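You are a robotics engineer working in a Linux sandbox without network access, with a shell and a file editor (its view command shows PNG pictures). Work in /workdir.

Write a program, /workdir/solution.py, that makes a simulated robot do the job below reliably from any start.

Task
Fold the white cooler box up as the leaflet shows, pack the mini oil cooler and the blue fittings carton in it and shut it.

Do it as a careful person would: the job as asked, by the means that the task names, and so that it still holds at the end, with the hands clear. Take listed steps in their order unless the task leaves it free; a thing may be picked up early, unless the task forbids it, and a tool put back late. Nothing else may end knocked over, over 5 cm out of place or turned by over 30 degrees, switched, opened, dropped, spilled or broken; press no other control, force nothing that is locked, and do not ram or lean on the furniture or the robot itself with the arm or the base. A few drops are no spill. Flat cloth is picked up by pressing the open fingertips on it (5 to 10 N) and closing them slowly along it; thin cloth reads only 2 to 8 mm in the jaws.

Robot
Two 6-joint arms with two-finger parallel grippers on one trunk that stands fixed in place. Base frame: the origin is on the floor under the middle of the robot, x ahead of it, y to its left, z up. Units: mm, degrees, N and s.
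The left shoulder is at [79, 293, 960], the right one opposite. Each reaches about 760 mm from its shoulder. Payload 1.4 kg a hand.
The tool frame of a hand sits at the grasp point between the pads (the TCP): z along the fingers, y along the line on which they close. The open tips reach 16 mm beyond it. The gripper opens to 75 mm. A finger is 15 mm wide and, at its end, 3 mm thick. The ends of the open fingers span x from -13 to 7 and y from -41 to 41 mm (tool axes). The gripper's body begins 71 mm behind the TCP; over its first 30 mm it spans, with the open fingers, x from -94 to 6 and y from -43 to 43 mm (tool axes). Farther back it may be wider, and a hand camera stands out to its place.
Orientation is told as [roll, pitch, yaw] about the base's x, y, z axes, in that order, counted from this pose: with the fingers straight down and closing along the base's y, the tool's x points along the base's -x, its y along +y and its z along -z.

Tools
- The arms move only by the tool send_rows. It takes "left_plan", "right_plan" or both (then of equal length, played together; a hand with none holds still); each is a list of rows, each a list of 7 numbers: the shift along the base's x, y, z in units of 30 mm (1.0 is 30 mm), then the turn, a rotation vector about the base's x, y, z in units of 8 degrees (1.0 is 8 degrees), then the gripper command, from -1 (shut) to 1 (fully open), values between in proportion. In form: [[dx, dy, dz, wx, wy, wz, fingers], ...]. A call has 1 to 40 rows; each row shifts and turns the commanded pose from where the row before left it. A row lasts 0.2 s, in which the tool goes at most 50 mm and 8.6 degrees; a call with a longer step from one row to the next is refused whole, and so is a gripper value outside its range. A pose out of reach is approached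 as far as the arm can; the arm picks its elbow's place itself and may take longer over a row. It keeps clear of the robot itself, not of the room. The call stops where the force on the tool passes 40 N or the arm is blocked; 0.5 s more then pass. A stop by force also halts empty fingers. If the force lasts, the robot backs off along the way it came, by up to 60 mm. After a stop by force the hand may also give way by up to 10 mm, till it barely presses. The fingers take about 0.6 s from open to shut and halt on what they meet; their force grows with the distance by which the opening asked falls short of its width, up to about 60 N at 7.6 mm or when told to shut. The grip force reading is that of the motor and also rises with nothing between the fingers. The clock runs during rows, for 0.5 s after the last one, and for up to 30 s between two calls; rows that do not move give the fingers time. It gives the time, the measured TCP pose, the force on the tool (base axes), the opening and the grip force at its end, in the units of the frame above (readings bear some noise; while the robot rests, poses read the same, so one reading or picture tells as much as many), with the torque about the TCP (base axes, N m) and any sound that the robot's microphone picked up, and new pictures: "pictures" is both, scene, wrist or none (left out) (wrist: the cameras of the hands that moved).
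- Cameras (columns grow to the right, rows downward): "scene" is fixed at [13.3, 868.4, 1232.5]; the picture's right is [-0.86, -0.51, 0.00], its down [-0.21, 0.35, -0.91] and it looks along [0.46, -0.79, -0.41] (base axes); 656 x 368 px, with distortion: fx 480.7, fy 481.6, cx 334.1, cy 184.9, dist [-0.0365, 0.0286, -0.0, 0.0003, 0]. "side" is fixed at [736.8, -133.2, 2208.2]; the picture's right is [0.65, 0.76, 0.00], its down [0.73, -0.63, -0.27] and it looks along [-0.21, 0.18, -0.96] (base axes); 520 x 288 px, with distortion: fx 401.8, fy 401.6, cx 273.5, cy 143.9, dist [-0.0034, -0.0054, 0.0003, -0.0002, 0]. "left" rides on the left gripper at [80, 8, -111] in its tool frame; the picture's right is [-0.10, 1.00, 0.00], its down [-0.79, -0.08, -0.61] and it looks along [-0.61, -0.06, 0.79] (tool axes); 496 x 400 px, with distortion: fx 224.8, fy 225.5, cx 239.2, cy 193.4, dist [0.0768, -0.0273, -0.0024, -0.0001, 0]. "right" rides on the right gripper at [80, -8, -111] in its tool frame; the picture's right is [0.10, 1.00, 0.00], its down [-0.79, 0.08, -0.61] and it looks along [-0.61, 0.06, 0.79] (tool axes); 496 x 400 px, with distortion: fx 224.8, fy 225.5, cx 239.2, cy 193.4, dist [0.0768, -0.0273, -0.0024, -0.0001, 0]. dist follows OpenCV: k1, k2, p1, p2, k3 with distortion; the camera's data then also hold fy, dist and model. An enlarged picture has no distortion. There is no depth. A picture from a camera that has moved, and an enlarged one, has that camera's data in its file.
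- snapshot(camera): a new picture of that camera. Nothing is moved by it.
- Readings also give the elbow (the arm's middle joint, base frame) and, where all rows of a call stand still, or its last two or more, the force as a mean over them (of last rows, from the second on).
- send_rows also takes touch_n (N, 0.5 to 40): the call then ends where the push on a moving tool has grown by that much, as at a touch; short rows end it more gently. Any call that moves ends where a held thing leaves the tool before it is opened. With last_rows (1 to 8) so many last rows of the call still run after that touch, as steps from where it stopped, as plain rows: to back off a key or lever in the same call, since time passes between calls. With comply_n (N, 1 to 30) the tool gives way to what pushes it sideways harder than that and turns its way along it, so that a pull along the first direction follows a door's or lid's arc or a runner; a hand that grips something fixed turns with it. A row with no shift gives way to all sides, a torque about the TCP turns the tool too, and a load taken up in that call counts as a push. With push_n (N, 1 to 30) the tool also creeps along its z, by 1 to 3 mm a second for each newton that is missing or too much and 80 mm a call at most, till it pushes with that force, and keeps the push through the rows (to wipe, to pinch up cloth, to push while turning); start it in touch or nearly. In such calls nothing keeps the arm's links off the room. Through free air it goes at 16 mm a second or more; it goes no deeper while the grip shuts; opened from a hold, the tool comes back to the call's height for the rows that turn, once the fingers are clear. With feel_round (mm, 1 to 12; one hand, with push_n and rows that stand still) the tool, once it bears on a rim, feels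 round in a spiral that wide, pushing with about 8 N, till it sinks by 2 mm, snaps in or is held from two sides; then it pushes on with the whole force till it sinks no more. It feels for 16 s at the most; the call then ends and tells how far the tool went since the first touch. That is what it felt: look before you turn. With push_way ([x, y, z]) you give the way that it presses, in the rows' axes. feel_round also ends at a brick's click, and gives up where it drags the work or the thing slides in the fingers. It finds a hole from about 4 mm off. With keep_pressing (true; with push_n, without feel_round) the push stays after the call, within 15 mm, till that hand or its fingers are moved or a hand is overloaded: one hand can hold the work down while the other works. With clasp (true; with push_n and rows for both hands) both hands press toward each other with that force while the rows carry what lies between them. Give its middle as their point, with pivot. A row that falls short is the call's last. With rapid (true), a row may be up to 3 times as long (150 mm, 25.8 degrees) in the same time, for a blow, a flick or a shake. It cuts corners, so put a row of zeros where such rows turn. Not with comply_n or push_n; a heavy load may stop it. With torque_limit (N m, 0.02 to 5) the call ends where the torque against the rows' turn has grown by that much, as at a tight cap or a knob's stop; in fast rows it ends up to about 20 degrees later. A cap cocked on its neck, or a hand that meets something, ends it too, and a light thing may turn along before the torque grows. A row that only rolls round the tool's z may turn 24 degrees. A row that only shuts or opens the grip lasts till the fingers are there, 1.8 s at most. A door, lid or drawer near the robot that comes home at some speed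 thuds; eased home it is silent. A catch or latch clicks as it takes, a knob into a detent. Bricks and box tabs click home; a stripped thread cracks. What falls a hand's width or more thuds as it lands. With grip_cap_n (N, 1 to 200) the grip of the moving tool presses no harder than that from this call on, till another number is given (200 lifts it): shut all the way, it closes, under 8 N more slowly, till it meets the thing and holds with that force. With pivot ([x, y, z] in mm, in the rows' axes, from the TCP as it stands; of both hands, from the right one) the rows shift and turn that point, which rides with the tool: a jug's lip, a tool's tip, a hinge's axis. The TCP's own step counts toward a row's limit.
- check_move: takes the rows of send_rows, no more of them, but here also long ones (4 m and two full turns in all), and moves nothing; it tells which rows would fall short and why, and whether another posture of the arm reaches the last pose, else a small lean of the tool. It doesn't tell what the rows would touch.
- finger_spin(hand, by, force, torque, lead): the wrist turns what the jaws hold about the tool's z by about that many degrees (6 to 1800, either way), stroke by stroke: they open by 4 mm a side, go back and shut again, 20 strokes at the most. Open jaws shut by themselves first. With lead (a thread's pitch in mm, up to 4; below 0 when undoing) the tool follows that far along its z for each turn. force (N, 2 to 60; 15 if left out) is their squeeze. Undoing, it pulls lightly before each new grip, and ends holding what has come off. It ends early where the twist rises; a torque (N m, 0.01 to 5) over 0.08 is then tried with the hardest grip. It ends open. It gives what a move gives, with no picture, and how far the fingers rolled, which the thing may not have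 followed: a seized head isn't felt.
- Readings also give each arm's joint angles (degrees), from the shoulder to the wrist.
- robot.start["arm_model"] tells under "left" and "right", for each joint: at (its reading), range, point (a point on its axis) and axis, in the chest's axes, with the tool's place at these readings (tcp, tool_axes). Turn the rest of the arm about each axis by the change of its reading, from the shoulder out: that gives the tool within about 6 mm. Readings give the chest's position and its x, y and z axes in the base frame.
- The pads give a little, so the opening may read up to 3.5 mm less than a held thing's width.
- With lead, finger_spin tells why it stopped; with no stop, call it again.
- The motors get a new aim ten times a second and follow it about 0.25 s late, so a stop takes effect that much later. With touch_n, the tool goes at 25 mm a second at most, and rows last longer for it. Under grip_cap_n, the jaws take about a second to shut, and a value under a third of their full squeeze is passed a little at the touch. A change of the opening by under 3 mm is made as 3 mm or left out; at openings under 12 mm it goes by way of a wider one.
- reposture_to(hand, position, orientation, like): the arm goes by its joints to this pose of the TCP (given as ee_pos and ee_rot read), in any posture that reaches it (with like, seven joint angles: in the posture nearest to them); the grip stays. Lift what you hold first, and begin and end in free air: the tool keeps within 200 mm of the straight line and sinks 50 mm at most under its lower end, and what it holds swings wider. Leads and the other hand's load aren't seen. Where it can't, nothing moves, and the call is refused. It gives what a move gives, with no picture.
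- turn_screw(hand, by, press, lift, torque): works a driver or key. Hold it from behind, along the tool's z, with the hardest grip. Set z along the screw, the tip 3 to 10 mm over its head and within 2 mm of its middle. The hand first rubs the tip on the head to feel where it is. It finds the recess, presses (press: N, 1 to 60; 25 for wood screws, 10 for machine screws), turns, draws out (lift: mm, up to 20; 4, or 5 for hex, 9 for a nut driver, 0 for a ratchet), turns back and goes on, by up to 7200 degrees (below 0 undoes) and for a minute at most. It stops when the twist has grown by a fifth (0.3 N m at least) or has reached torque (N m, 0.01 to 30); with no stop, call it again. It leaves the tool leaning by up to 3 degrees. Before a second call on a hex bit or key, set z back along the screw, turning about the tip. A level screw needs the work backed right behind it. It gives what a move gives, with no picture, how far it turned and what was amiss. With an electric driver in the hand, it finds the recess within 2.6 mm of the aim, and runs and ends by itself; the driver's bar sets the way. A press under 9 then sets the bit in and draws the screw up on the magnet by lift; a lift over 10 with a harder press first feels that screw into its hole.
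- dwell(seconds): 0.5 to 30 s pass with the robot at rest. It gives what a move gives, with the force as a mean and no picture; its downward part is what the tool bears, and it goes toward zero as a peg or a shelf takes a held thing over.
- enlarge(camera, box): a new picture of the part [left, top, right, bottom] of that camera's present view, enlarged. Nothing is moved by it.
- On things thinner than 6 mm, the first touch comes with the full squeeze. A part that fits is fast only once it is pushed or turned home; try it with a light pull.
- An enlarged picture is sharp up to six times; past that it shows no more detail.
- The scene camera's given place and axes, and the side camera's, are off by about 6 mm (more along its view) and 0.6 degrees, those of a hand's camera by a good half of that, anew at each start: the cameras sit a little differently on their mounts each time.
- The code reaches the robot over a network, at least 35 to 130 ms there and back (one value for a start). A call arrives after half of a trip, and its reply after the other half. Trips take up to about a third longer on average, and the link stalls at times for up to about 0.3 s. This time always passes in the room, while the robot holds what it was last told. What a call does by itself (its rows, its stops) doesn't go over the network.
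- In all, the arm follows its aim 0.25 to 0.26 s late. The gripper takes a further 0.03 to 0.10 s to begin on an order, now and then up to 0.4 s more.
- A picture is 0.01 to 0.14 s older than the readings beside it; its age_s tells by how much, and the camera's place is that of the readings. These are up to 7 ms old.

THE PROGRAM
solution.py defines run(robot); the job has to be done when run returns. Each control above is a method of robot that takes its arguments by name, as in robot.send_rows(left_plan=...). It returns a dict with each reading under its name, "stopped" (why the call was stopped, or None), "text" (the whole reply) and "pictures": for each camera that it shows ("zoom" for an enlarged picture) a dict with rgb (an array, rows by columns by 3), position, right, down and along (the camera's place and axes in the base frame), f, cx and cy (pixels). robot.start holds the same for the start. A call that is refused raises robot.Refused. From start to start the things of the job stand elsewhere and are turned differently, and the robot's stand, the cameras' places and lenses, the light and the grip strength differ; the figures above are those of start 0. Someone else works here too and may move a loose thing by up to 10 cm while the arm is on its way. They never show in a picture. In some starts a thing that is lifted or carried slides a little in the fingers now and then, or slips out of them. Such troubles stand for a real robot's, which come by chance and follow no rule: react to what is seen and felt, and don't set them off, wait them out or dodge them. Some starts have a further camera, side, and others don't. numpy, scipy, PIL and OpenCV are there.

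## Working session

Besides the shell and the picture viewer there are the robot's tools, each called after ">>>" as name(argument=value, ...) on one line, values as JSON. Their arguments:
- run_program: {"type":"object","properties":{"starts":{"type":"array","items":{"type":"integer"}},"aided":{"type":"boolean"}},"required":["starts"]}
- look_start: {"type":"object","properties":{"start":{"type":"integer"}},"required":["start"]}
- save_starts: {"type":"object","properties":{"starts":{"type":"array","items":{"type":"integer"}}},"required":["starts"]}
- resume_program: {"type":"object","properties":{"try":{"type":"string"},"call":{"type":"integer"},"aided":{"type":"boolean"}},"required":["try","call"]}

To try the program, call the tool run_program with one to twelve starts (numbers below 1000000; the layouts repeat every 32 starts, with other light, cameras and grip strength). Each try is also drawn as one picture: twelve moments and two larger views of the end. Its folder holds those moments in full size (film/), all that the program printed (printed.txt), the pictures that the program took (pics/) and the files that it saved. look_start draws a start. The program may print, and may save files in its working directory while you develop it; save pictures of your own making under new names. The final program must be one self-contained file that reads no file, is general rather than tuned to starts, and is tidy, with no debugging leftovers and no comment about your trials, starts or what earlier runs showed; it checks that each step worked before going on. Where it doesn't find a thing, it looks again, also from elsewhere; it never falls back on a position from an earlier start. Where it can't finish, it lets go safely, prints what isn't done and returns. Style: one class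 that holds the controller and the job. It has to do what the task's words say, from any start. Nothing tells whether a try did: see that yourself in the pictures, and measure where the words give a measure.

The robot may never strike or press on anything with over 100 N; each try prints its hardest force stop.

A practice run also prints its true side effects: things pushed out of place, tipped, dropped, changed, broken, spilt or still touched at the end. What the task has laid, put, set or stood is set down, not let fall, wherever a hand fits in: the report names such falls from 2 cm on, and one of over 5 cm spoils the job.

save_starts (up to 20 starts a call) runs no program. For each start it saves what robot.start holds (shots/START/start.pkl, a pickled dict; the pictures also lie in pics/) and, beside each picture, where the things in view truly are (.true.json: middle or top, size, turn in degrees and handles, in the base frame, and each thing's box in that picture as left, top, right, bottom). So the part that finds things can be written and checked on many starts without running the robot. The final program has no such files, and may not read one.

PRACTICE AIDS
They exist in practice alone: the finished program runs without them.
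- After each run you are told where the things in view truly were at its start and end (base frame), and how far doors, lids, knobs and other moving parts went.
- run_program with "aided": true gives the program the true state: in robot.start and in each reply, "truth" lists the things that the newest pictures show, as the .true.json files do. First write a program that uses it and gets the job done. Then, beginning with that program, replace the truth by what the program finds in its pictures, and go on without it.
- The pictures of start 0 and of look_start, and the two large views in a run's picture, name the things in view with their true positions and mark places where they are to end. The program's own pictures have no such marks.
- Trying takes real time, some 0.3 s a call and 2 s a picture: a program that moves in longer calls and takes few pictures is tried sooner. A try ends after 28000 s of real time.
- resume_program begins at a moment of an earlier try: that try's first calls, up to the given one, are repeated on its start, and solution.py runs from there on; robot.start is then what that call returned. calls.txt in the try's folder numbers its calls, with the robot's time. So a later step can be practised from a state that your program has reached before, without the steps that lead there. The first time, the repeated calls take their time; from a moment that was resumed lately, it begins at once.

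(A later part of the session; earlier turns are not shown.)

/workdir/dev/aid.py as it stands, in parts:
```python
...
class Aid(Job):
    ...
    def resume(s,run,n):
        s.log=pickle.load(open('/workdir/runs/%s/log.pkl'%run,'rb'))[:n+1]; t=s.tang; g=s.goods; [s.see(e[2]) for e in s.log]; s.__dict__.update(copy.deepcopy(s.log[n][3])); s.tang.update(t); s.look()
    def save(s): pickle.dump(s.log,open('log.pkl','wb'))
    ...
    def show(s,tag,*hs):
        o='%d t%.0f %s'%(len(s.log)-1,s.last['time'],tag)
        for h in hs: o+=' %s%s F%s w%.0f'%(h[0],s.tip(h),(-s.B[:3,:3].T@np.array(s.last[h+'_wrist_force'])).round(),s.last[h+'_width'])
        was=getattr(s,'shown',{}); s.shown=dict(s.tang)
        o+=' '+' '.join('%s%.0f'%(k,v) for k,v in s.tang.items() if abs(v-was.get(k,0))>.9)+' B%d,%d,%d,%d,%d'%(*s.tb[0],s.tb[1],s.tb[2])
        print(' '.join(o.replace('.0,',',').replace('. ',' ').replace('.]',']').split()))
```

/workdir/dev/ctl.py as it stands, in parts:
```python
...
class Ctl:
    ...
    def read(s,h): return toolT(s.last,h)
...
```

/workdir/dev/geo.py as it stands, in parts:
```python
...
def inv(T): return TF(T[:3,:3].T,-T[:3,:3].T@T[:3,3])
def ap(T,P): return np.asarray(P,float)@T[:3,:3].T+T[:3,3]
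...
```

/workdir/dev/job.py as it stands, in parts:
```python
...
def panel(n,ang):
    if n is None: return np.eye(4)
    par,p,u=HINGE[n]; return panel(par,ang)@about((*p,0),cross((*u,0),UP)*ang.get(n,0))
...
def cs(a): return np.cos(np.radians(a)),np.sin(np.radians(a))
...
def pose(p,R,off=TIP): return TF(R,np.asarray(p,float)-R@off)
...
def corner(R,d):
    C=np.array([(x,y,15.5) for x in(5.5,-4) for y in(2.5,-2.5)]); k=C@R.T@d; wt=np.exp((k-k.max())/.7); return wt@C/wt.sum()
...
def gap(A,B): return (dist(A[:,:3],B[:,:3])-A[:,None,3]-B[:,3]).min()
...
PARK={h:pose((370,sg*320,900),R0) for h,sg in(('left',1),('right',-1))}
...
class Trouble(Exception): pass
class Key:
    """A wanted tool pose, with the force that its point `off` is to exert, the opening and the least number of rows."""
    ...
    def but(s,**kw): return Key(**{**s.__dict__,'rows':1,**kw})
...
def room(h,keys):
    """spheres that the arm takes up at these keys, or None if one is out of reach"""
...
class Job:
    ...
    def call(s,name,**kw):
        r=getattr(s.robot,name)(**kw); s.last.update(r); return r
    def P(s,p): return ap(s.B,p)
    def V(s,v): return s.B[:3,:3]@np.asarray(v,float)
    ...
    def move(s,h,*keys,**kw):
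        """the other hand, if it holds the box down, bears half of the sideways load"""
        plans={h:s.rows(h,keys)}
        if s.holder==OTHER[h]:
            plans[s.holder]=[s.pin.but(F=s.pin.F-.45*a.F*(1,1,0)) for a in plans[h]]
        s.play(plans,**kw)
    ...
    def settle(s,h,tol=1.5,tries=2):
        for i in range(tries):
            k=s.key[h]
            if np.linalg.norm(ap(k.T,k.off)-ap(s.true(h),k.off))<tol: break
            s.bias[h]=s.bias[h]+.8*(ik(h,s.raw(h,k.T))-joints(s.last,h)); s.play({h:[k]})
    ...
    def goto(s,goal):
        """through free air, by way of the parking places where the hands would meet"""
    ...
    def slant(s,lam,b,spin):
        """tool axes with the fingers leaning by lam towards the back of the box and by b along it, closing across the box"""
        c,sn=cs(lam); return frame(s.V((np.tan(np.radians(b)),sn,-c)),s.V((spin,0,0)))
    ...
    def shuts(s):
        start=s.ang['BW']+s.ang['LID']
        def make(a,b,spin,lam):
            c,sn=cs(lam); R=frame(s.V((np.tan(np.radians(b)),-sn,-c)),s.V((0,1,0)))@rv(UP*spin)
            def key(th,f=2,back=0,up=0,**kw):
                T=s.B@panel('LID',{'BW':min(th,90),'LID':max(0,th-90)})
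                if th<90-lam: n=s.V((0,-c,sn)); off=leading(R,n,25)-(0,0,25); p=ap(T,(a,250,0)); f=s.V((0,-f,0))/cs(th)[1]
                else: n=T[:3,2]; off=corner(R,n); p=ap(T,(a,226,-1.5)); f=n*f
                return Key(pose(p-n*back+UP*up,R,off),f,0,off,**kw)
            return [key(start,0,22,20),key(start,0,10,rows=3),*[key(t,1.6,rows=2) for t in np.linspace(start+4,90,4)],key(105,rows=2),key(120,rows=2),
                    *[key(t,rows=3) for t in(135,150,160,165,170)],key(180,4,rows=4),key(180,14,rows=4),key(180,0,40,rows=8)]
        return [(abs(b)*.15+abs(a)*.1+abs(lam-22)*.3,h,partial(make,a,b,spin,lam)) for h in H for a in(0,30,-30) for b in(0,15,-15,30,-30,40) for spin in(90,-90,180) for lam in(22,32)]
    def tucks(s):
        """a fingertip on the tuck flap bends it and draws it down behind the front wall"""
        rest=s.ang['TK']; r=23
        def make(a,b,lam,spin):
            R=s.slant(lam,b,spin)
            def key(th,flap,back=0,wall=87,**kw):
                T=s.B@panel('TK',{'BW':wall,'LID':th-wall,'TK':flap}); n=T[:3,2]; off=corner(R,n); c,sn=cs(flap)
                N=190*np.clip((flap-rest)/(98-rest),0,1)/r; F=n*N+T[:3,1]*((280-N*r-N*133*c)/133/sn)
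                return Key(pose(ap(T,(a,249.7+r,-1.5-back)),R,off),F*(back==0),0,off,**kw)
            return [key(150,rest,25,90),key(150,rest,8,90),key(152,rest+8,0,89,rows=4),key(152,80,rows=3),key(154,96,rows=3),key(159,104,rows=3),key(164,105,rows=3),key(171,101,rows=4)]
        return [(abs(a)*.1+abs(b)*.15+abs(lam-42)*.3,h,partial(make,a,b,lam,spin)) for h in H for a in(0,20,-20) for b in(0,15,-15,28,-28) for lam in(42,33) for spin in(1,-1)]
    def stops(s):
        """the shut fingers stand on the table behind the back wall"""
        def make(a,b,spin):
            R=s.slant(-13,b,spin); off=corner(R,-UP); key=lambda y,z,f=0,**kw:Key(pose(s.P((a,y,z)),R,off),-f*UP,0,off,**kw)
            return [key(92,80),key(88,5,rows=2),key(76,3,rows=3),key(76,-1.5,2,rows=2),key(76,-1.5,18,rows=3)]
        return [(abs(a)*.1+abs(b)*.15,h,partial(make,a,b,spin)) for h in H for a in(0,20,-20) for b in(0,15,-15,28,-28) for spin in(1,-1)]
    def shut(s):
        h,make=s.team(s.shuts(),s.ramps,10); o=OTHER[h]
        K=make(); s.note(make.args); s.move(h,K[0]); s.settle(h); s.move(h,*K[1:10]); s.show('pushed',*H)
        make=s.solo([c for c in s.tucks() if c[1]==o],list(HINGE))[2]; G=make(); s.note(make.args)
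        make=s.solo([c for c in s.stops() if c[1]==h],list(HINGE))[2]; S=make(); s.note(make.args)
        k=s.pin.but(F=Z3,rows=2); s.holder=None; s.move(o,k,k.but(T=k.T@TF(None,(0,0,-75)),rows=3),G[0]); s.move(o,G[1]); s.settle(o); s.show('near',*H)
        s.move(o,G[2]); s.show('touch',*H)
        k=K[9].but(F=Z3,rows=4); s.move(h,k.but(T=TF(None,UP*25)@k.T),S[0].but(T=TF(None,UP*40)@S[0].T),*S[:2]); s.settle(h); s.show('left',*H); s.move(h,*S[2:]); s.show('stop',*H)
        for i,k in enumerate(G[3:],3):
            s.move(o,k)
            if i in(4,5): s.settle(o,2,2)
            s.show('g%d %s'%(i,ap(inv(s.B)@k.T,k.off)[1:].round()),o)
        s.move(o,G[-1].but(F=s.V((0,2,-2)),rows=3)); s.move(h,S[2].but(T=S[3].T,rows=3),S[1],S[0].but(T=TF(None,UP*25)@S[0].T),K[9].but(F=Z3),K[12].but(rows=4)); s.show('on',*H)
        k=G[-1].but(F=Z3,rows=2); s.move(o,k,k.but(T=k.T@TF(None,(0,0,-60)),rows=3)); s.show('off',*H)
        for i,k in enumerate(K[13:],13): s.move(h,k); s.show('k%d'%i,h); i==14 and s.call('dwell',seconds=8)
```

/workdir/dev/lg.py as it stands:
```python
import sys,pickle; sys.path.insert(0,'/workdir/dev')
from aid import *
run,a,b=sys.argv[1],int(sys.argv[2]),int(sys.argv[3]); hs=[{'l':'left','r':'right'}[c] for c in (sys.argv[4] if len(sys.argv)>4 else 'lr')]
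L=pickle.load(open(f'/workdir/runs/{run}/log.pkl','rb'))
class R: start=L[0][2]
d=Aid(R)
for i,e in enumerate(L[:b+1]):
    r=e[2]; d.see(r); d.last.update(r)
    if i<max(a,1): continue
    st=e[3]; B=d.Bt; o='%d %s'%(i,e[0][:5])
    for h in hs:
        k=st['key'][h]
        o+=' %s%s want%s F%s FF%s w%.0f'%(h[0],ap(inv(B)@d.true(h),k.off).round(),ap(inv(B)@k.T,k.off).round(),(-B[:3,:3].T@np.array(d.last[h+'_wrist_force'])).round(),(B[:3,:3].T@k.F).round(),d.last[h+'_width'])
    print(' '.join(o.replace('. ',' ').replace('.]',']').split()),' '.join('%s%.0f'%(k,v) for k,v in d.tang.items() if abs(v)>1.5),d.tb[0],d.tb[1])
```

```bash
cd /workdir; python3 - <<'EOF'
p='/workdir/dev/job.py'; t=open(p).read()
a=t.index("    def tucks(s):"); b=t.index("    def stops(s):")
t=t[:a]+'''    def tucks(s):
        """one fingertip bends the tuck flap and draws it down behind the front wall; the other keeps the lid down and presses it home"""
        rest=s.ang['TK']; r=24
        def make(a,b,spin):
            def span(C,I,F,inner=False,**kw):
                d=s.B[:3,:3].T@(I-C); w=np.hypot(*d[1:])-1.5; R=s.slant(np.degrees(np.arctan2(d[2],d[1])),b,spin); y=np.sign(R[:,1]@(I-C))
                off=np.array([corner(R,-UP)[0],y*(w/2+1.5 if inner else -w/2),16])
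                return Key(pose(I if inner else C,R,off),F,w,off,**kw)
            def key(th,flap,gap,back=0,**kw):
                ang={'BW':89,'LID':th-89,'TK':flap}; T=s.B@panel('TK',ang); c,sn=cs(flap)
                N=120*np.clip((flap-rest)/(98-rest),0,1)/r; F=T[:3,2]*N+T[:3,1]*((230-N*r-N*133*c)/133/sn)
                return span(ap(T,(a,249.7+r,-1.5))+UP*back,ap(s.B@panel('LID',ang),(a,206,-1.5-gap))+UP*back,F*(back==0),**kw)
            def home(th,y,z,f,up=0,**kw):
                return span(s.P((a,y,z+up)),ap(s.B@panel('LID',{'BW':89,'LID':th-89}),(a,206,-1.5))+UP*up,-f*UP,True,**kw)
            return [key(150,rest,22,25),key(150,rest,22,8),key(152,rest+8,18,rows=4),key(153,78,8,rows=3),key(154,90,4,rows=3),key(157,100,2,rows=3),key(163,103,1,rows=3),key(170,100,0,rows=4),
                    home(173,-67,56,3,rows=4),home(182,-72,54,5,rows=4),home(182,-72,54,11,rows=3),home(182,-72,54,0,45,rows=8)]
        return [(abs(a)*.1+abs(b)*.15,h,partial(make,a,b,spin)) for h in H for a in(0,20,-20) for b in(0,12,-12,24,-24) for spin in(1,-1)]
'''+t[b:]
t=t.replace("p=ap(T,(a,226,-1.5)); f=n*f","p=ap(T,(a,np.interp(th,(70,105),(226,200)),-1.5)); f=n*f")
t=t.replace("key(105,rows=2),key(120,rows=2),\n                    *[key(t,rows=3) for t in(135,150,160,165,170)],key(180,4,rows=4),key(180,14,rows=4),key(180,0,40,rows=8)]","*[key(t,2.5,rows=2) for t in(105,120,135,150)]]")
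t=t.replace("abs(lam-22)*.3,h,partial(make,a,b,spin,lam)) for h in H for a in(0,30,-30) for b in(0,15,-15,30,-30,40) for spin in(90,-90,180) for lam in(22,32)]","abs(lam-32)*.3,h,partial(make,a,b,spin,lam)) for h in H for a in(0,30,-30) for b in(0,15,-15,30,-30,40) for spin in(90,-90,180) for lam in(32,40)]")
a=t.index("        for i,k in enumerate(G[3:],3):")
t=t[:a]+'''        for i,k in enumerate(G[3:],3):
            s.move(o,k); a=s.tang; s.show('g%d %s'%(i,ap(inv(s.B)@k.T,k.off)[1:].round())+' tip %s'%ap(panel('TK',a),(0,286,-1.5))[1:].round(),o)
            if i in(4,5,6): s.settle(o,1.5,3); s.show('  settled tip %s'%ap(panel('TK',a),(0,286,-1.5))[1:].round(),o)
            if i==10: s.call('dwell',seconds=8)
'''
open(p,'w').write(t)
EOF
cat > solution.py <<'EOF'
import sys; sys.path.insert(0,'/workdir/dev')
from aid import *
def run(robot):
    s=Aid(robot); s.resume('061_start10',257)
    try:
        s.ang['TK']=52; s.shut(); s.call('dwell',seconds=10); s.show('end')
    except Trouble as e: print('TROUBLE',e)
    finally: s.save()
EOF
python3 dev/dry.py 10 061_start10 257; cat > /tmp/q.py <<'EOF'
import sys,pickle; sys.path.insert(0,'/workdir/dev')
from aid import *
L=pickle.load(open('/workdir/runs/061_start10/log.pkl','rb'))
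class R: start=L[0][2]
s=Aid(R); s.resume('061_start10',257); s.ang['TK']=52
K=[m for c,h,m in s.shuts() if h=='left' and m.args==(0,0,-90,32)][0]()
G=[m for c,h,m in s.tucks() if h=='right' and m.args==(0,0,-1)][0]()
S=[m for c,h,m in s.stops() if h=='left' and m.args==(0,0,-1)][0]()
print([gap(room('left',K[-1:]),room('right',[g])).round() for g in G[:3]],[gap(room('left',S),room('right',[g])).round() for g in G[2:]])
for g in G: print(ap(inv(s.B)@g.T,g.off),round(g.w),s.B[:3,:3].T@g.T[:3,2],s.B[:3,:3].T@g.F)
EOF
python3 /tmp/q.py
```

```text
   team left cost 0 gap 65 holder [  0.  -68.5  47. ] [ 0.   6.4 -7.7] -15.0
   (0, 0, -90, 32)
   (0, 12, -1)
   (0, 0, -1)
dry ok 22 calls, sim 52 s, cpu 1 s
[np.float64(-22.0), np.float64(-25.0), np.float64(-18.0)] [np.float64(22.0), np.float64(13.0), np.float64(10.0), np.float64(11.0), np.float64(19.0), np.float64(27.0), np.float64(26.0), np.float64(-13.0), np.float64(-16.0), np.float64(-0.0)]
[  0.  -65.9 129. ] 71 [ 0.   0.1 -1. ] [0. 0. 0.]
[  0.  -65.9 112. ] 71 [ 0.   0.1 -1. ] [0. 0. 0.]
[  0.  -66.5  96.1] 68 [-0.   0.1 -1. ] [ 0.  -0.7 -1.4]
[ -0.  -62.7  87.8] 58 [ 0.   0.1 -1. ] [-0.   1.8 -2.3]
[ -0.  -59.3  82.5] 52 [-0.   0.1 -1. ] [-0.   3.3 -2.7]
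[  0.  -57.2  74. ] 48 [ 0.   0.2 -1. ] [-0.   4.5 -2.8]
[  0.  -58.3  60.1] 46 [ 0.   0.3 -1. ] [ 0.   4.8 -2.3]
[  0.  -60.4  44.1] 47 [-0.   0.4 -0.9] [ 0.   5.  -1.7]
[ -0.  -16.4  57.4] 49 [ 0.  0. -1.] [ 0.  0. -3.]
[  0.  -17.2  43.4] 54 [-0.  -0.2 -1. ] [ 0.  0. -5.]
[  0.  -17.2  43.4] 54 [-0.  -0.2 -1. ] [  0.   0. -11.]
[  0.  -17.2  88.4] 54 [-0.  -0.2 -1. ] [0. 0. 0.]
```

```bash
cd /workdir; python3 - <<'EOF'
p='/workdir/dev/job.py'; t=open(p).read()
t=t.replace("return span(ap(T,(a,249.7+r,-1.5))+UP*back,ap(s.B@panel('LID',ang),(a,206,-1.5-gap))+UP*back,F*(back==0),**kw)",
"C=ap(T,(a,249.7+r,-1.5))+UP*back\n                return span(C,C+s.V((0,9,6)) if gap is None else ap(s.B@panel('LID',ang),(a,206,-1.5-gap)),F*(back==0),**kw)")
t=t.replace("key(150,rest,22,25),key(150,rest,22,8),key(152,rest+8,18,rows=4),key(153,78,8,rows=3)","key(150,rest,None,25),key(150,rest,None,8),key(152,rest+8,None,rows=4),key(153,78,8,rows=6)")
t=t.replace("            if i==10: s.call('dwell',seconds=8)\n","            if i==8: s.move(h,S[3].but(F=Z3,rows=2),S[1],S[0]); s.goto({h:Key(PARK[h])})\n            if i==10: s.call('dwell',seconds=8)\n")
open(p,'w').write(t)
EOF
python3 dev/dry.py 10 061_start10 257; python3 /tmp/q.py | head -1
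```

```text
   team left cost 0 gap 65 holder [  0.  -68.5  47. ] [ 0.   6.4 -7.7] -15.0
   (0, 0, -90, 32)
   (0, 12, -1)
   (0, 0, -1)
dry ok 24 calls, sim 56 s, cpu 1 s
[np.float64(55.0), np.float64(52.0), np.float64(50.0)] [np.float64(97.0), np.float64(13.0), np.float64(10.0), np.float64(11.0), np.float64(19.0), np.float64(27.0), np.float64(26.0), np.float64(-13.0), np.float64(-16.0), np.float64(-0.0)]
```

>>> resume_program(try="061_start10", call=257, aided=true)

```text
start 10: the program ran to its end; ended at 580 s after 39 calls; force stops 0; side effects: none; picture: runs/062_start10/film.png
truly, at the start (base frame, mm): white cooler box middle [433.0, -16.0, 741.0], turned -72.0 degrees; mini oil cooler middle [583.0, -263.0, 753.0], turned 40.0 degrees; white cooler box inside top [435.0, -15.0, 743.0], turned -72.0 degrees; blue fittings carton middle [413.0, -254.0, 753.0], turned 122.0 degrees; folded blue t-shirt middle [482.0, 516.0, 769.0], turned -89.0 degrees; folded blue t-shirt middle [490.0, 507.0, 749.0], turned -91.0 degrees; white cooler box right front ear middle [377.0, -154.0, 741.0], turned to -0.0 degrees (shut 90.0, open 0.0); white cooler box inner wall middle [295.0, -61.0, 741.0], turned to 0.0 degrees (shut 90.0, open 0.0); white cooler box wall top middle [319.0, -53.0, 741.0], turned to -0.0 degrees (shut 90.0, open 0.0); white cooler box right side middle [469.0, -124.0, 741.0], turned to 0.0 degrees (shut 90.0, open 0.0); white cooler box front wall middle [344.0, -45.0, 741.0], turned to -0.0 degrees (shut 90.0, open 0.0); white cooler box left side middle [397.0, 93.0, 741.0], turned to 0.0 degrees (shut 90.0, open 0.0); white cooler box left back ear middle [486.0, 122.0, 741.0], turned to 0.0 degrees (shut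 90.0, open 0.0); white cooler box left front ear middle [306.0, 62.0, 741.0], turned to -0.0 degrees (shut 90.0, open 0.0); white cooler box right back ear middle [558.0, -94.0, 741.0], turned to 0.0 degrees (shut 90.0, open 0.0); white cooler box left lid wing middle [577.0, 142.0, 741.0], turned to 0.0 degrees (shut 90.0, open 0.0)
truly, at the end (base frame, mm): white cooler box middle [408.0, 1.0, 741.0], turned 8.0 degrees; mini oil cooler middle [403.0, 26.0, 756.0], turned 7.0 degrees; white cooler box inside top [408.0, 3.0, 743.0], turned 8.0 degrees; blue fittings carton middle [387.0, -32.0, 756.0], turned -172.0 degrees; white cooler box wall top middle [418.0, -66.0, 787.0], turned to 79.1 degrees (shut 90.0, open 0.0); white cooler box inner wall middle [417.0, -63.0, 766.0], turned to 99.8 degrees (shut 90.0, open 0.0); white cooler box front wall middle [418.0, -70.0, 764.0], turned to 89.5 degrees (shut 90.0, open 0.0); white cooler box right front ear middle [480.0, -58.0, 764.0], turned to 89.6 degrees (shut 90.0, open 0.0); white cooler box right side middle [499.0, 14.0, 764.0], turned to 89.8 degrees (shut 90.0, open 0.0); white cooler box left side middle [318.0, -11.0, 764.0], turned to 90.3 degrees (shut 90.0, open 0.0); white cooler box lid flap middle [373.0, 258.0, 770.0], turned to 51.5 degrees (shut 90.0, open 0.0); white cooler box right back ear middle [464.0, 79.0, 764.0], turned to 87.1 degrees (shut 90.0, open 0.0); white cooler box left back ear middle [333.0, 61.0, 764.0], turned to 87.7 degrees (shut 90.0, open 0.0); white cooler box back wall middle [395.0, 95.0, 743.0], turned to 4.6 degrees (shut 90.0, open 0.0); white cooler box lid middle [383.0, 183.0, 750.0], turned to -0.2 degrees (shut 90.0, open 0.0); white cooler box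 right lid wing middle [470.0, 196.0, 767.0], turned to 86.8 degrees (shut 90.0, open 0.0)
truly, parts that move: white cooler box right front ear turns from 90 (shut) to 0 (open) degrees: -0 at the start, -0 to 90.1 on the way, 89.6 at the end; white cooler box inner wall turns from 90 (shut) to 0 (open) degrees: 0 at the start, 0 to 99.9 on the way, 99.8 at the end; white cooler box wall top turns from 90 (shut) to 0 (open) degrees: -0 at the start, -0 to 79.1 on the way, 79.1 at the end; white cooler box right side turns from 90 (shut) to 0 (open) degrees: 0 at the start, 0 to 89.9 on the way, 89.8 at the end; white cooler box front wall turns from 90 (shut) to 0 (open) degrees: -0 at the start, -0 to 90.6 on the way, 89.5 at the end; white cooler box left side turns from 90 (shut) to 0 (open) degrees: 0 at the start, 0 to 90.4 on the way, 90.3 at the end; white cooler box left back ear turns from 90 (shut) to 0 (open) degrees: 0 at the start, 0 to 87.9 on the way, 87.7 at the end; white cooler box left front ear turns from 90 (shut) to 0 (open) degrees: -0 at the start, -0 to 90.1 on the way, 89.6 at the end
   team left cost 0 gap 65 holder [  0.  -68.5  47. ] [-0.   6.4 -7.7] -15.0
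   (0, 0, -90, 32)
267 t526 pushed l[-6.7 -0.9 80.5] F[ 1 -0 -1] w0 r[ 2.7 -69.1 44.1] F[ 1 5 -13] w0 LS90 RS90 LF90 RF90 LB88 RB87 FW91 WT79 IW100 LW96 BW16 LID-3 TK87 RW87 B408,1,741,8,0
   (0, 12, -1)
   (0, 0, -1)
271 t531 near l[-6.4 -1.4 81.1] F[-0 -1 -1] w0 r[ 0.6 -65.4 109.8] F[-1 1 -1] w10 FW90 B408,2,741,8,0
272 t532 touch l[-6.7 -2.2 81.2] F[ 0 -2 -1] w0 r[ -4.5 -69.7 92 ] F[-1 -0 -1] w10 B408,2,741,8,0
275 t536 left l[-1.3 86.9 4.4] F[ 1 0 -4] w0 r[ -4.5 -69.7 92 ] F[ 1 -0 -0] w10 BW10 LID-1 B408,2,741,8,0
276 t538 stop l[-2 84.5 -0.3] F[ 1 -3 -22] w0 r[ -4.2 -70.4 92 ] F[ 0 0 -1] w10 BW0 LID-0 B408,1,741,8,0
277 t540 g3 [-63 88] tip [253 36] r[ -3.3 -53.2 84.3] F[ 3 2 -1] w58 B408,1,741,8,0
278 t541 g4 [-59 82] tip [253 36] r[ -0.1 -43.7 80.7] F[-1 -0 -1] w52 B408,1,741,8,0
281 t544 settled tip [253 36] r[ -1.6 -58.9 80 ] F[ 0 -1 0] w52 B408,1,741,8,0
282 t545 g5 [-57 74] tip [253 36] r[ -0.9 -55.4 72.4] F[-2 -0 1] w50 B408,1,741,8,0
283 t546 settled tip [253 36] r[ -0.3 -56.7 74 ] F[-1 -1 1] w50 B408,1,741,8,0
284 t547 g6 [-58 60] tip [253 36] r[ -1.1 -55.8 63.1] F[-1 0 0] w46 B408,1,741,8,0
287 t549 settled tip [253 36] r[ 0.6 -57.8 61.7] F[ 1 -0 1] w46 B408,1,741,8,0
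288 t551 g7 [-60 44] tip [253 36] r[ 2.3 -59.3 49.2] F[ 0 0 -0] w46 B408,1,741,8,0
289 t552 g8 [-16 57] tip [253 36] r[ -2.7 -44.6 51 ] F[0 0 1] w49 B408,1,741,8,0
292 t558 g9 [-17 43] tip [271 43] r[ -2.2 -45.4 34 ] F[2 2 0] w55 BW5 TK52 B408,1,741,8,0
293 t559 g10 [-17 43] tip [271 43] r[ -4.8 -46.8 28.2] F[-0 -0 -2] w55 B408,1,741,8,0
295 t570 g11 [-17 88] tip [271 43] r[ 1.9 -42.1 88.8] F[1 1 0] w55 B408,1,741,8,0
296 t580 end B408,1,741,8,0
```

```bash
cd /workdir; python3 dev/lg.py 062_start10 257 267 l | sed 's/LS90.*IW100//' | cut -c1-170
```

```text
257 send_ l[-34 225 150] want[-36 225 147] F[0 1 2] FF[0 0 0] w22  LW96 BW27 TK46 RW87 [408.0, 1.0, 741.0] 8.0
258 send_ l[-34 225 150] want[-36 225 147] F[-1 0 0] FF[0 0 0] w22  LW96 BW27 TK46 RW87 [408.0, 1.0, 741.0] 8.0
259 send_ l[ -2 250 163] want[ -0 249 167] F[ 2 0 -0] FF[0 0 0] w0  LW96 BW27 TK46 RW87 [408.0, 1.0, 741.0] 8.0
260 send_ l[ -2 250 163] want[ -0 249 167] F[ 1 -0 -0] FF[0 0 0] w0  LW96 BW27 TK46 RW87 [408.0, 1.0, 741.0] 8.0
261 send_ l[ -2 250 163] want[ -0 249 167] F[ 2 -0 1] FF[0 0 0] w0  LW96 BW27 TK46 RW87 [408.0, 1.0, 741.0] 8.0
262 send_ l[ -2 250 163] want[ -0 249 167] F[1 0 0] FF[0 0 0] w0  LW96 BW27 TK46 RW87 [408.0, 1.0, 741.0] 8.0
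263 send_ l[ -1 250 164] want[ -0 249 167] F[1 0 0] FF[0 0 0] w0  LW96 BW27 TK46 RW87 [408.0, 1.0, 741.0] 8.0
264 send_ l[ 1 251 91] want[ -0 249 90] F[ 0 0 -2] FF[0 0 0] w0  LW96 BW27 LID-2 TK87 RW87 [408.0, 1.0, 741.0] 8.0
265 send_ l[ 0 251 88] want[ -0 249 90] F[-0 -2 -1] FF[0 0 0] w0  LW96 BW27 LID-2 TK87 RW87 [408.0, 1.0, 741.0] 8.0
266 send_ l[ -0 251 88] want[ -0 249 90] F[-0 -2 -1] FF[0 0 0] w0  LW96 BW27 LID-2 TK87 RW87 [408.0, 1.0, 741.0] 8.0
267 send_ l[-7 -1 81] want[-0 -0 88] F[ 1 -0 -1] FF[-0 -1 -2] w0  LW96 BW16 LID-3 TK87 RW87 [408.0, 1.0, 741.0] 8.0
```

```bash
cd /workdir; python3 - <<'EOF'
p='/workdir/dev/job.py'; t=open(p).read()
t=t.replace("return [key(start,0,22,20),key(start,0,10,rows=3)","return [key(start,0,45,24),key(start,0,10,rows=3)")
t=t.replace("s.move(h,*K[1:10]); s.show('pushed',*H)","s.move(h,*K[1:4]); s.show('up',h); s.move(h,*K[4:10]); s.show('pushed',*H)\n        if s.tang['LID']<45: raise Trouble('missed')")
open(p,'w').write(t)
EOF
python3 dev/dry.py 10 061_start10 257
```

```text
   team left cost 0 gap 65 holder [  0.  -68.5  47. ] [ 0.   6.4 -7.7] -15.0
   (0, 0, -90, 32)
TROUBLE missed
dry ok 7 calls, sim 13 s, cpu 1 s
```

>>> resume_program(try="061_start10", call=257, aided=true)

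```text
start 10: the program ran to its end; ended at 544 s after 24 calls; force stops 0; side effects: parcel flap is still touched; parcel back is still touched; picture: runs/063_start10/film.png
truly, at the start (base frame, mm): white cooler box middle [433.0, -16.0, 741.0], turned -72.0 degrees; mini oil cooler middle [583.0, -263.0, 753.0], turned 40.0 degrees; white cooler box inside top [435.0, -15.0, 743.0], turned -72.0 degrees; blue fittings carton middle [413.0, -254.0, 753.0], turned 122.0 degrees; folded blue t-shirt middle [482.0, 516.0, 769.0], turned -89.0 degrees; folded blue t-shirt middle [490.0, 507.0, 749.0], turned -91.0 degrees; white cooler box right front ear middle [377.0, -154.0, 741.0], turned to -0.0 degrees (shut 90.0, open 0.0); white cooler box inner wall middle [295.0, -61.0, 741.0], turned to 0.0 degrees (shut 90.0, open 0.0); white cooler box wall top middle [319.0, -53.0, 741.0], turned to -0.0 degrees (shut 90.0, open 0.0); white cooler box right side middle [469.0, -124.0, 741.0], turned to 0.0 degrees (shut 90.0, open 0.0); white cooler box front wall middle [344.0, -45.0, 741.0], turned to -0.0 degrees (shut 90.0, open 0.0); white cooler box left side middle [397.0, 93.0, 741.0], turned to 0.0 degrees (shut 90.0, open 0.0); white cooler box left back ear middle [486.0, 122.0, 741.0], turned to 0.0 degrees (shut 90.0, open 0.0); white cooler box left front ear middle [306.0, 62.0, 741.0], turned to -0.0 degrees (shut 90.0, open 0.0); white cooler box right back ear middle [558.0, -94.0, 741.0], turned to 0.0 degrees (shut 90.0, open 0.0); white cooler box left lid wing middle [577.0, 142.0, 741.0], turned to 0.0 degrees (shut 90.0, open 0.0)
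truly, at the end (base frame, mm): white cooler box middle [408.0, 2.0, 741.0], turned 8.0 degrees; mini oil cooler middle [402.0, 26.0, 756.0], turned 7.0 degrees; white cooler box inside top [408.0, 4.0, 743.0], turned 8.0 degrees; blue fittings carton middle [387.0, -32.0, 756.0], turned -172.0 degrees; white cooler box back wall middle [398.0, 75.0, 764.0], turned to 85.5 degrees (shut 90.0, open 0.0); white cooler box lid flap middle [415.0, -52.0, 812.0], turned to 97.7 degrees (shut 90.0, open 0.0); white cooler box wall top middle [417.0, -66.0, 787.0], turned to 79.2 degrees (shut 90.0, open 0.0); white cooler box right back ear middle [464.0, 79.0, 764.0], turned to 89.2 degrees (shut 90.0, open 0.0); white cooler box left back ear middle [334.0, 61.0, 764.0], turned to 89.3 degrees (shut 90.0, open 0.0); white cooler box inner wall middle [417.0, -62.0, 766.0], turned to 99.8 degrees (shut 90.0, open 0.0); white cooler box front wall middle [417.0, -69.0, 764.0], turned to 89.5 degrees (shut 90.0, open 0.0); white cooler box lid middle [406.0, 14.0, 808.0], turned to 75.5 degrees (shut 90.0, open 0.0); white cooler box left front ear middle [355.0, -74.0, 764.0], turned to 89.6 degrees (shut 90.0, open 0.0); white cooler box left lid wing middle [323.0, -5.0, 793.0], turned to 96.1 degrees (shut 90.0, open 0.0); white cooler box right lid wing middle [494.0, 18.0, 793.0], turned to 87.5 degrees (shut 90.0, open 0.0); white cooler box right side middle [499.0, 14.0, 764.0], turned to 89.8 degrees (shut 90.0, open 0.0)
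truly, parts that move: white cooler box right front ear turns from 90 (shut) to 0 (open) degrees: -0 at the start, -0 to -0 on the way, -0 at the end; white cooler box inner wall turns from 90 (shut) to 0 (open) degrees: 0 at the start, 0 to 99.9 on the way, 99.8 at the end; white cooler box wall top turns from 90 (shut) to 0 (open) degrees: -0 at the start, -0 to 79.2 on the way, 79.2 at the end; white cooler box right side turns from 90 (shut) to 0 (open) degrees: 0 at the start, 0 to 89.8 on the way, 89.8 at the end; white cooler box front wall turns from 90 (shut) to 0 (open) degrees: -0 at the start, -0 to 90.6 on the way, 89.5 at the end; white cooler box left side turns from 90 (shut) to 0 (open) degrees: 0 at the start, 0 to 90.4 on the way, 90.3 at the end; white cooler box left back ear turns from 90 (shut) to 0 (open) degrees: 0 at the start, 0 to 90.1 on the way, 89.3 at the end; white cooler box left front ear turns from 90 (shut) to 0 (open) degrees: -0 at the start, -0 to 90.1 on the way, 89.6 at the end
   team left cost 0 gap 65 holder [  0.  -68.5  47. ] [-0.   6.4 -7.7] -15.0
   (0, 0, -90, 32)
266 t523 up l[ -1.5 178.1 138.4] F[ 1 -1 1] w0 LS90 RS90 LF90 RF90 LB88 RB87 FW91 WT79 IW100 LW96 BW49 LID5 TK49 RW87 B408,1,741,8,0
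267 t526 pushed l[-2.2 1.4 86.5] F[ 1 -3 -2] w0 r[ -1.5 -68.5 44.4] F[ 1 4 -14] w0 LB90 RB90 BW91 LID60 B408,1,741,8,0
   (0, 12, -1)
   (0, 0, -1)
271 t531 near l[-2 1.5 86.4] F[ 1 -3 -1] w0 r[ -1.7 -65.8 107.5] F[-1 -0 -0] w10 FW90 B408,1,741,8,0
272 t532 touch l[-2 1.5 86.4] F[ 2 -2 0] w0 r[ -1.7 -70.1 92.9] F[ 1 0 -2] w10 LID64 TK57 B408,1,741,8,0
275 t536 left l[-3.4 88.2 1.2] F[-1 0 0] w0 r[ -2.5 -70.3 91.8] F[ 1 1 -2] w10 B408,1,741,8,0
276 t538 stop l[ 1.8 81.7 -2.3] F[ 1 -1 -18] w0 r[ -2.5 -70.3 91.8] F[ 0 0 -1] w10 B408,1,741,8,0
277 t540 g3 [-63 88] tip [-66 63] r[ -5.1 -108.6 90.8] F[ 2 11 -3] w58 BW86 LID71 TK87 B408,2,741,8,0
278 t541 g4 [-59 82] tip [-65 58] r[ -4.5 -103.4 86.1] F[-0 11 -6] w52 LID73 TK90 B408,2,741,8,0
TROUBLE right hand out of reach, approached as far as the arm canrow 1 (row 1: the arm would meet the other arm; short by 24.0 mm and 5.0 degrees)
```

```bash
cd /workdir; python3 - <<'EOF'
p='/workdir/dev/job.py'; t=open(p).read()
t=t.replace("C+s.V((0,9,6)) if gap is None","C+s.V((0,46,36)) if gap is None")
t=t.replace("R=s.slant(-13,b,spin); off=corner(R,-UP); key","R=s.slant(-32,b,spin); off=corner(R,-UP); key")
t=t.replace("key(76,3,rows=3),key(76,-1.5,2,rows=2),key(76,-1.5,18,rows=3)]","key(78,3,rows=3),key(78,-1.5,2,rows=2),key(78,-1.5,16,rows=3)]")
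t=t.replace("ang={'BW':89,'LID':th-89,'TK':flap}","wall=90 if gap is None else 87; ang={'BW':wall,'LID':th-wall,'TK':flap}")
open(p,'w').write(t)
EOF
sed -i "s/s.resume('061_start10',257)/s.resume('061_start10',257)/" solution.py; python3 /tmp/q.py | head -1
```

```text
[np.float64(26.0), np.float64(24.0), np.float64(22.0)] [np.float64(105.0), np.float64(53.0), np.float64(49.0), np.float64(50.0), np.float64(59.0), np.float64(67.0), np.float64(66.0), np.float64(37.0), np.float64(37.0), np.float64(49.0)]
```

>>> resume_program(try="061_start10", call=257, aided=true)

```text
start 10: the program ran to its end; ended at 582 s after 40 calls; force stops 0; side effects: none; picture: runs/064_start10/film.png
truly, at the start (base frame, mm): white cooler box middle [433.0, -16.0, 741.0], turned -72.0 degrees; mini oil cooler middle [583.0, -263.0, 753.0], turned 40.0 degrees; white cooler box inside top [435.0, -15.0, 743.0], turned -72.0 degrees; blue fittings carton middle [413.0, -254.0, 753.0], turned 122.0 degrees; folded blue t-shirt middle [482.0, 516.0, 769.0], turned -89.0 degrees; folded blue t-shirt middle [490.0, 507.0, 749.0], turned -91.0 degrees; white cooler box right front ear middle [377.0, -154.0, 741.0], turned to -0.0 degrees (shut 90.0, open 0.0); white cooler box inner wall middle [295.0, -61.0, 741.0], turned to 0.0 degrees (shut 90.0, open 0.0); white cooler box wall top middle [319.0, -53.0, 741.0], turned to -0.0 degrees (shut 90.0, open 0.0); white cooler box right side middle [469.0, -124.0, 741.0], turned to 0.0 degrees (shut 90.0, open 0.0); white cooler box front wall middle [344.0, -45.0, 741.0], turned to -0.0 degrees (shut 90.0, open 0.0); white cooler box left side middle [397.0, 93.0, 741.0], turned to 0.0 degrees (shut 90.0,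 open 0.0); white cooler box left back ear middle [486.0, 122.0, 741.0], turned to 0.0 degrees (shut 90.0, open 0.0); white cooler box left front ear middle [306.0, 62.0, 741.0], turned to -0.0 degrees (shut 90.0, open 0.0); white cooler box right back ear middle [558.0, -94.0, 741.0], turned to 0.0 degrees (shut 90.0, open 0.0); white cooler box left lid wing middle [577.0, 142.0, 741.0], turned to 0.0 degrees (shut 90.0, open 0.0)
truly, at the end (base frame, mm): white cooler box middle [409.0, 5.0, 741.0], turned 8.0 degrees; mini oil cooler middle [403.0, 28.0, 756.0], turned 8.0 degrees; white cooler box inside top [408.0, 6.0, 743.0], turned 8.0 degrees; blue fittings carton middle [388.0, -30.0, 756.0], turned -172.0 degrees; white cooler box wall top middle [419.0, -63.0, 787.0], turned to 79.5 degrees (shut 90.0, open 0.0); white cooler box inner wall middle [418.0, -60.0, 766.0], turned to 99.5 degrees (shut 90.0, open 0.0); white cooler box front wall middle [419.0, -67.0, 764.0], turned to 89.5 degrees (shut 90.0, open 0.0); white cooler box lid flap middle [417.0, -55.0, 762.0], turned to 84.1 degrees (shut 90.0, open 0.0); white cooler box lid middle [408.0, 12.0, 783.0], turned to 95.5 degrees (shut 90.0, open 0.0); white cooler box left front ear middle [356.0, -72.0, 764.0], turned to 89.6 degrees (shut 90.0, open 0.0); white cooler box right lid wing middle [495.0, 22.0, 766.0], turned to 87.7 degrees (shut 90.0, open 0.0); white cooler box right side middle [499.0, 18.0, 764.0], turned to 89.8 degrees (shut 90.0, open 0.0); white cooler box left lid wing middle [323.0, -3.0, 766.0], turned to 94.8 degrees (shut 90.0, open 0.0); white cooler box left side middle [318.0, -9.0, 764.0], turned to 90.3 degrees (shut 90.0, open 0.0); white cooler box back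 wall middle [398.0, 76.0, 764.0], turned to 87.4 degrees (shut 90.0, open 0.0); white cooler box right back ear middle [464.0, 82.0, 764.0], turned to 89.4 degrees (shut 90.0, open 0.0)
truly, parts that move: white cooler box right front ear turns from 90 (shut) to 0 (open) degrees: -0 at the start, -0 to -0 on the way, -0 at the end; white cooler box inner wall turns from 90 (shut) to 0 (open) degrees: 0 at the start, 0 to 99.9 on the way, 99.5 at the end; white cooler box wall top turns from 90 (shut) to 0 (open) degrees: -0 at the start, -0 to 79.5 on the way, 79.5 at the end; white cooler box right side turns from 90 (shut) to 0 (open) degrees: 0 at the start, 0 to 89.8 on the way, 89.8 at the end; white cooler box front wall turns from 90 (shut) to 0 (open) degrees: -0 at the start, -0 to 90.6 on the way, 89.5 at the end; white cooler box left side turns from 90 (shut) to 0 (open) degrees: 0 at the start, 0 to 90.4 on the way, 90.3 at the end; white cooler box left back ear turns from 90 (shut) to 0 (open) degrees: 0 at the start, 0 to 90.1 on the way, 89.4 at the end; white cooler box left front ear turns from 90 (shut) to 0 (open) degrees: -0 at the start, -0 to 90.1 on the way, 89.6 at the end
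   team left cost 0 gap 65 holder [  0.  -68.5  47. ] [-0.   6.4 -7.7] -15.0
   (0, 0, -90, 32)
267 t524 up l[ -1 178.3 139.6] F[-2 -1 2] w0 LS90 RS90 LF90 RF90 LB88 RB87 FW91 WT79 IW100 LW96 BW49 LID5 TK49 RW87 B408,1,741,8,0
268 t527 pushed l[-1.9 -0.2 87.3] F[ 1 -3 -2] w0 r[ -2.5 -68.9 44.4] F[ 1 5 -15] w0 LB90 RB90 BW91 LID60 B408,2,741,8,0
   (0, 12, -1)
   (0, 0, -1)
272 t532 near l[-2 -0 86.6] F[ 1 -2 -1] w0 r[ -2.6 -66.7 106.5] F[ 1 -1 0] w56 FW90 B408,1,741,8,0
273 t533 touch l[-1.7 -0.3 86.6] F[ 1 -2 -1] w0 r[ -1.6 -70.2 95.9] F[-1 1 -0] w56 LID63 TK53 B408,2,741,8,0
274 t536 left l[-0.5 88 4.6] F[ 0 -1 -0] w0 r[ -1.3 -70.9 95.9] F[-0 0 -2] w56 B408,2,741,8,0
275 t538 stop l[ 2.3 79.5 -2.9] F[ -0 -1 -16] w0 r[ -1.3 -70.9 95.9] F[-1 0 -2] w56 B408,2,741,8,0
276 t540 g3 [-61 88] tip [-69 83] r[ -2.3 -59.9 89.2] F[ 2 2 -0] w60 RB89 BW84 LID69 TK70 B408,2,741,8,0
277 t541 g4 [-58 82] tip [-64 78] r[ -2.4 -53.8 84.9] F[ 1 3 -1] w53 TK81 B408,5,741,8,0
280 t544 settled tip [-66 74] r[ -1.7 -55.7 81.4] F[ 1 2 -2] w53 LID70 B408,5,741,8,0
281 t545 g5 [-56 74] tip [-66 60] r[ -1.4 -54.1 72 ] F[-2 1 -2] w47 BW85 LID75 TK86 B408,5,741,8,0
284 t547 settled tip [-66 59] r[ -1.1 -55 71.7] F[ 1 1 -1] w47 B408,5,741,8,0
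285 t548 g6 [-57 60] tip [-67 50] r[ -1.6 -56.5 62.5] F[-0 1 -0] w47 LID78 B408,5,741,8,0
288 t550 settled tip [-68 49] r[ -0.2 -57.3 61 ] F[ 1 1 -0] w47 B408,5,741,8,0
289 t552 g7 [-59 44] tip [-64 42] r[ 2.4 -56.4 51.4] F[ 1 2 -2] w46 LID80 TK91 B408,5,741,8,0
290 t554 g8 [-16 57] tip [-64 23] r[ 9.4 -21.3 56.9] F[ 2 0 -1] w49 BW87 LID87 TK90 B409,4,741,8,0
293 t560 g9 [-17 43] tip [-63 2] r[ 8.8 -28 41.5] F[ 1 1 -3] w55 LID96 TK84 B409,4,741,8,0
294 t561 g10 [-17 43] tip [-63 2] r[ 9.1 -28.6 40.5] F[ 2 -0 -9] w55 B409,4,741,8,0
296 t571 g11 [-17 88] tip [-63 2] r[ 12.4 -27.6 87.2] F[-1 -1 1] w55 B409,5,741,8,0
297 t582 end B409,5,741,8,0
```

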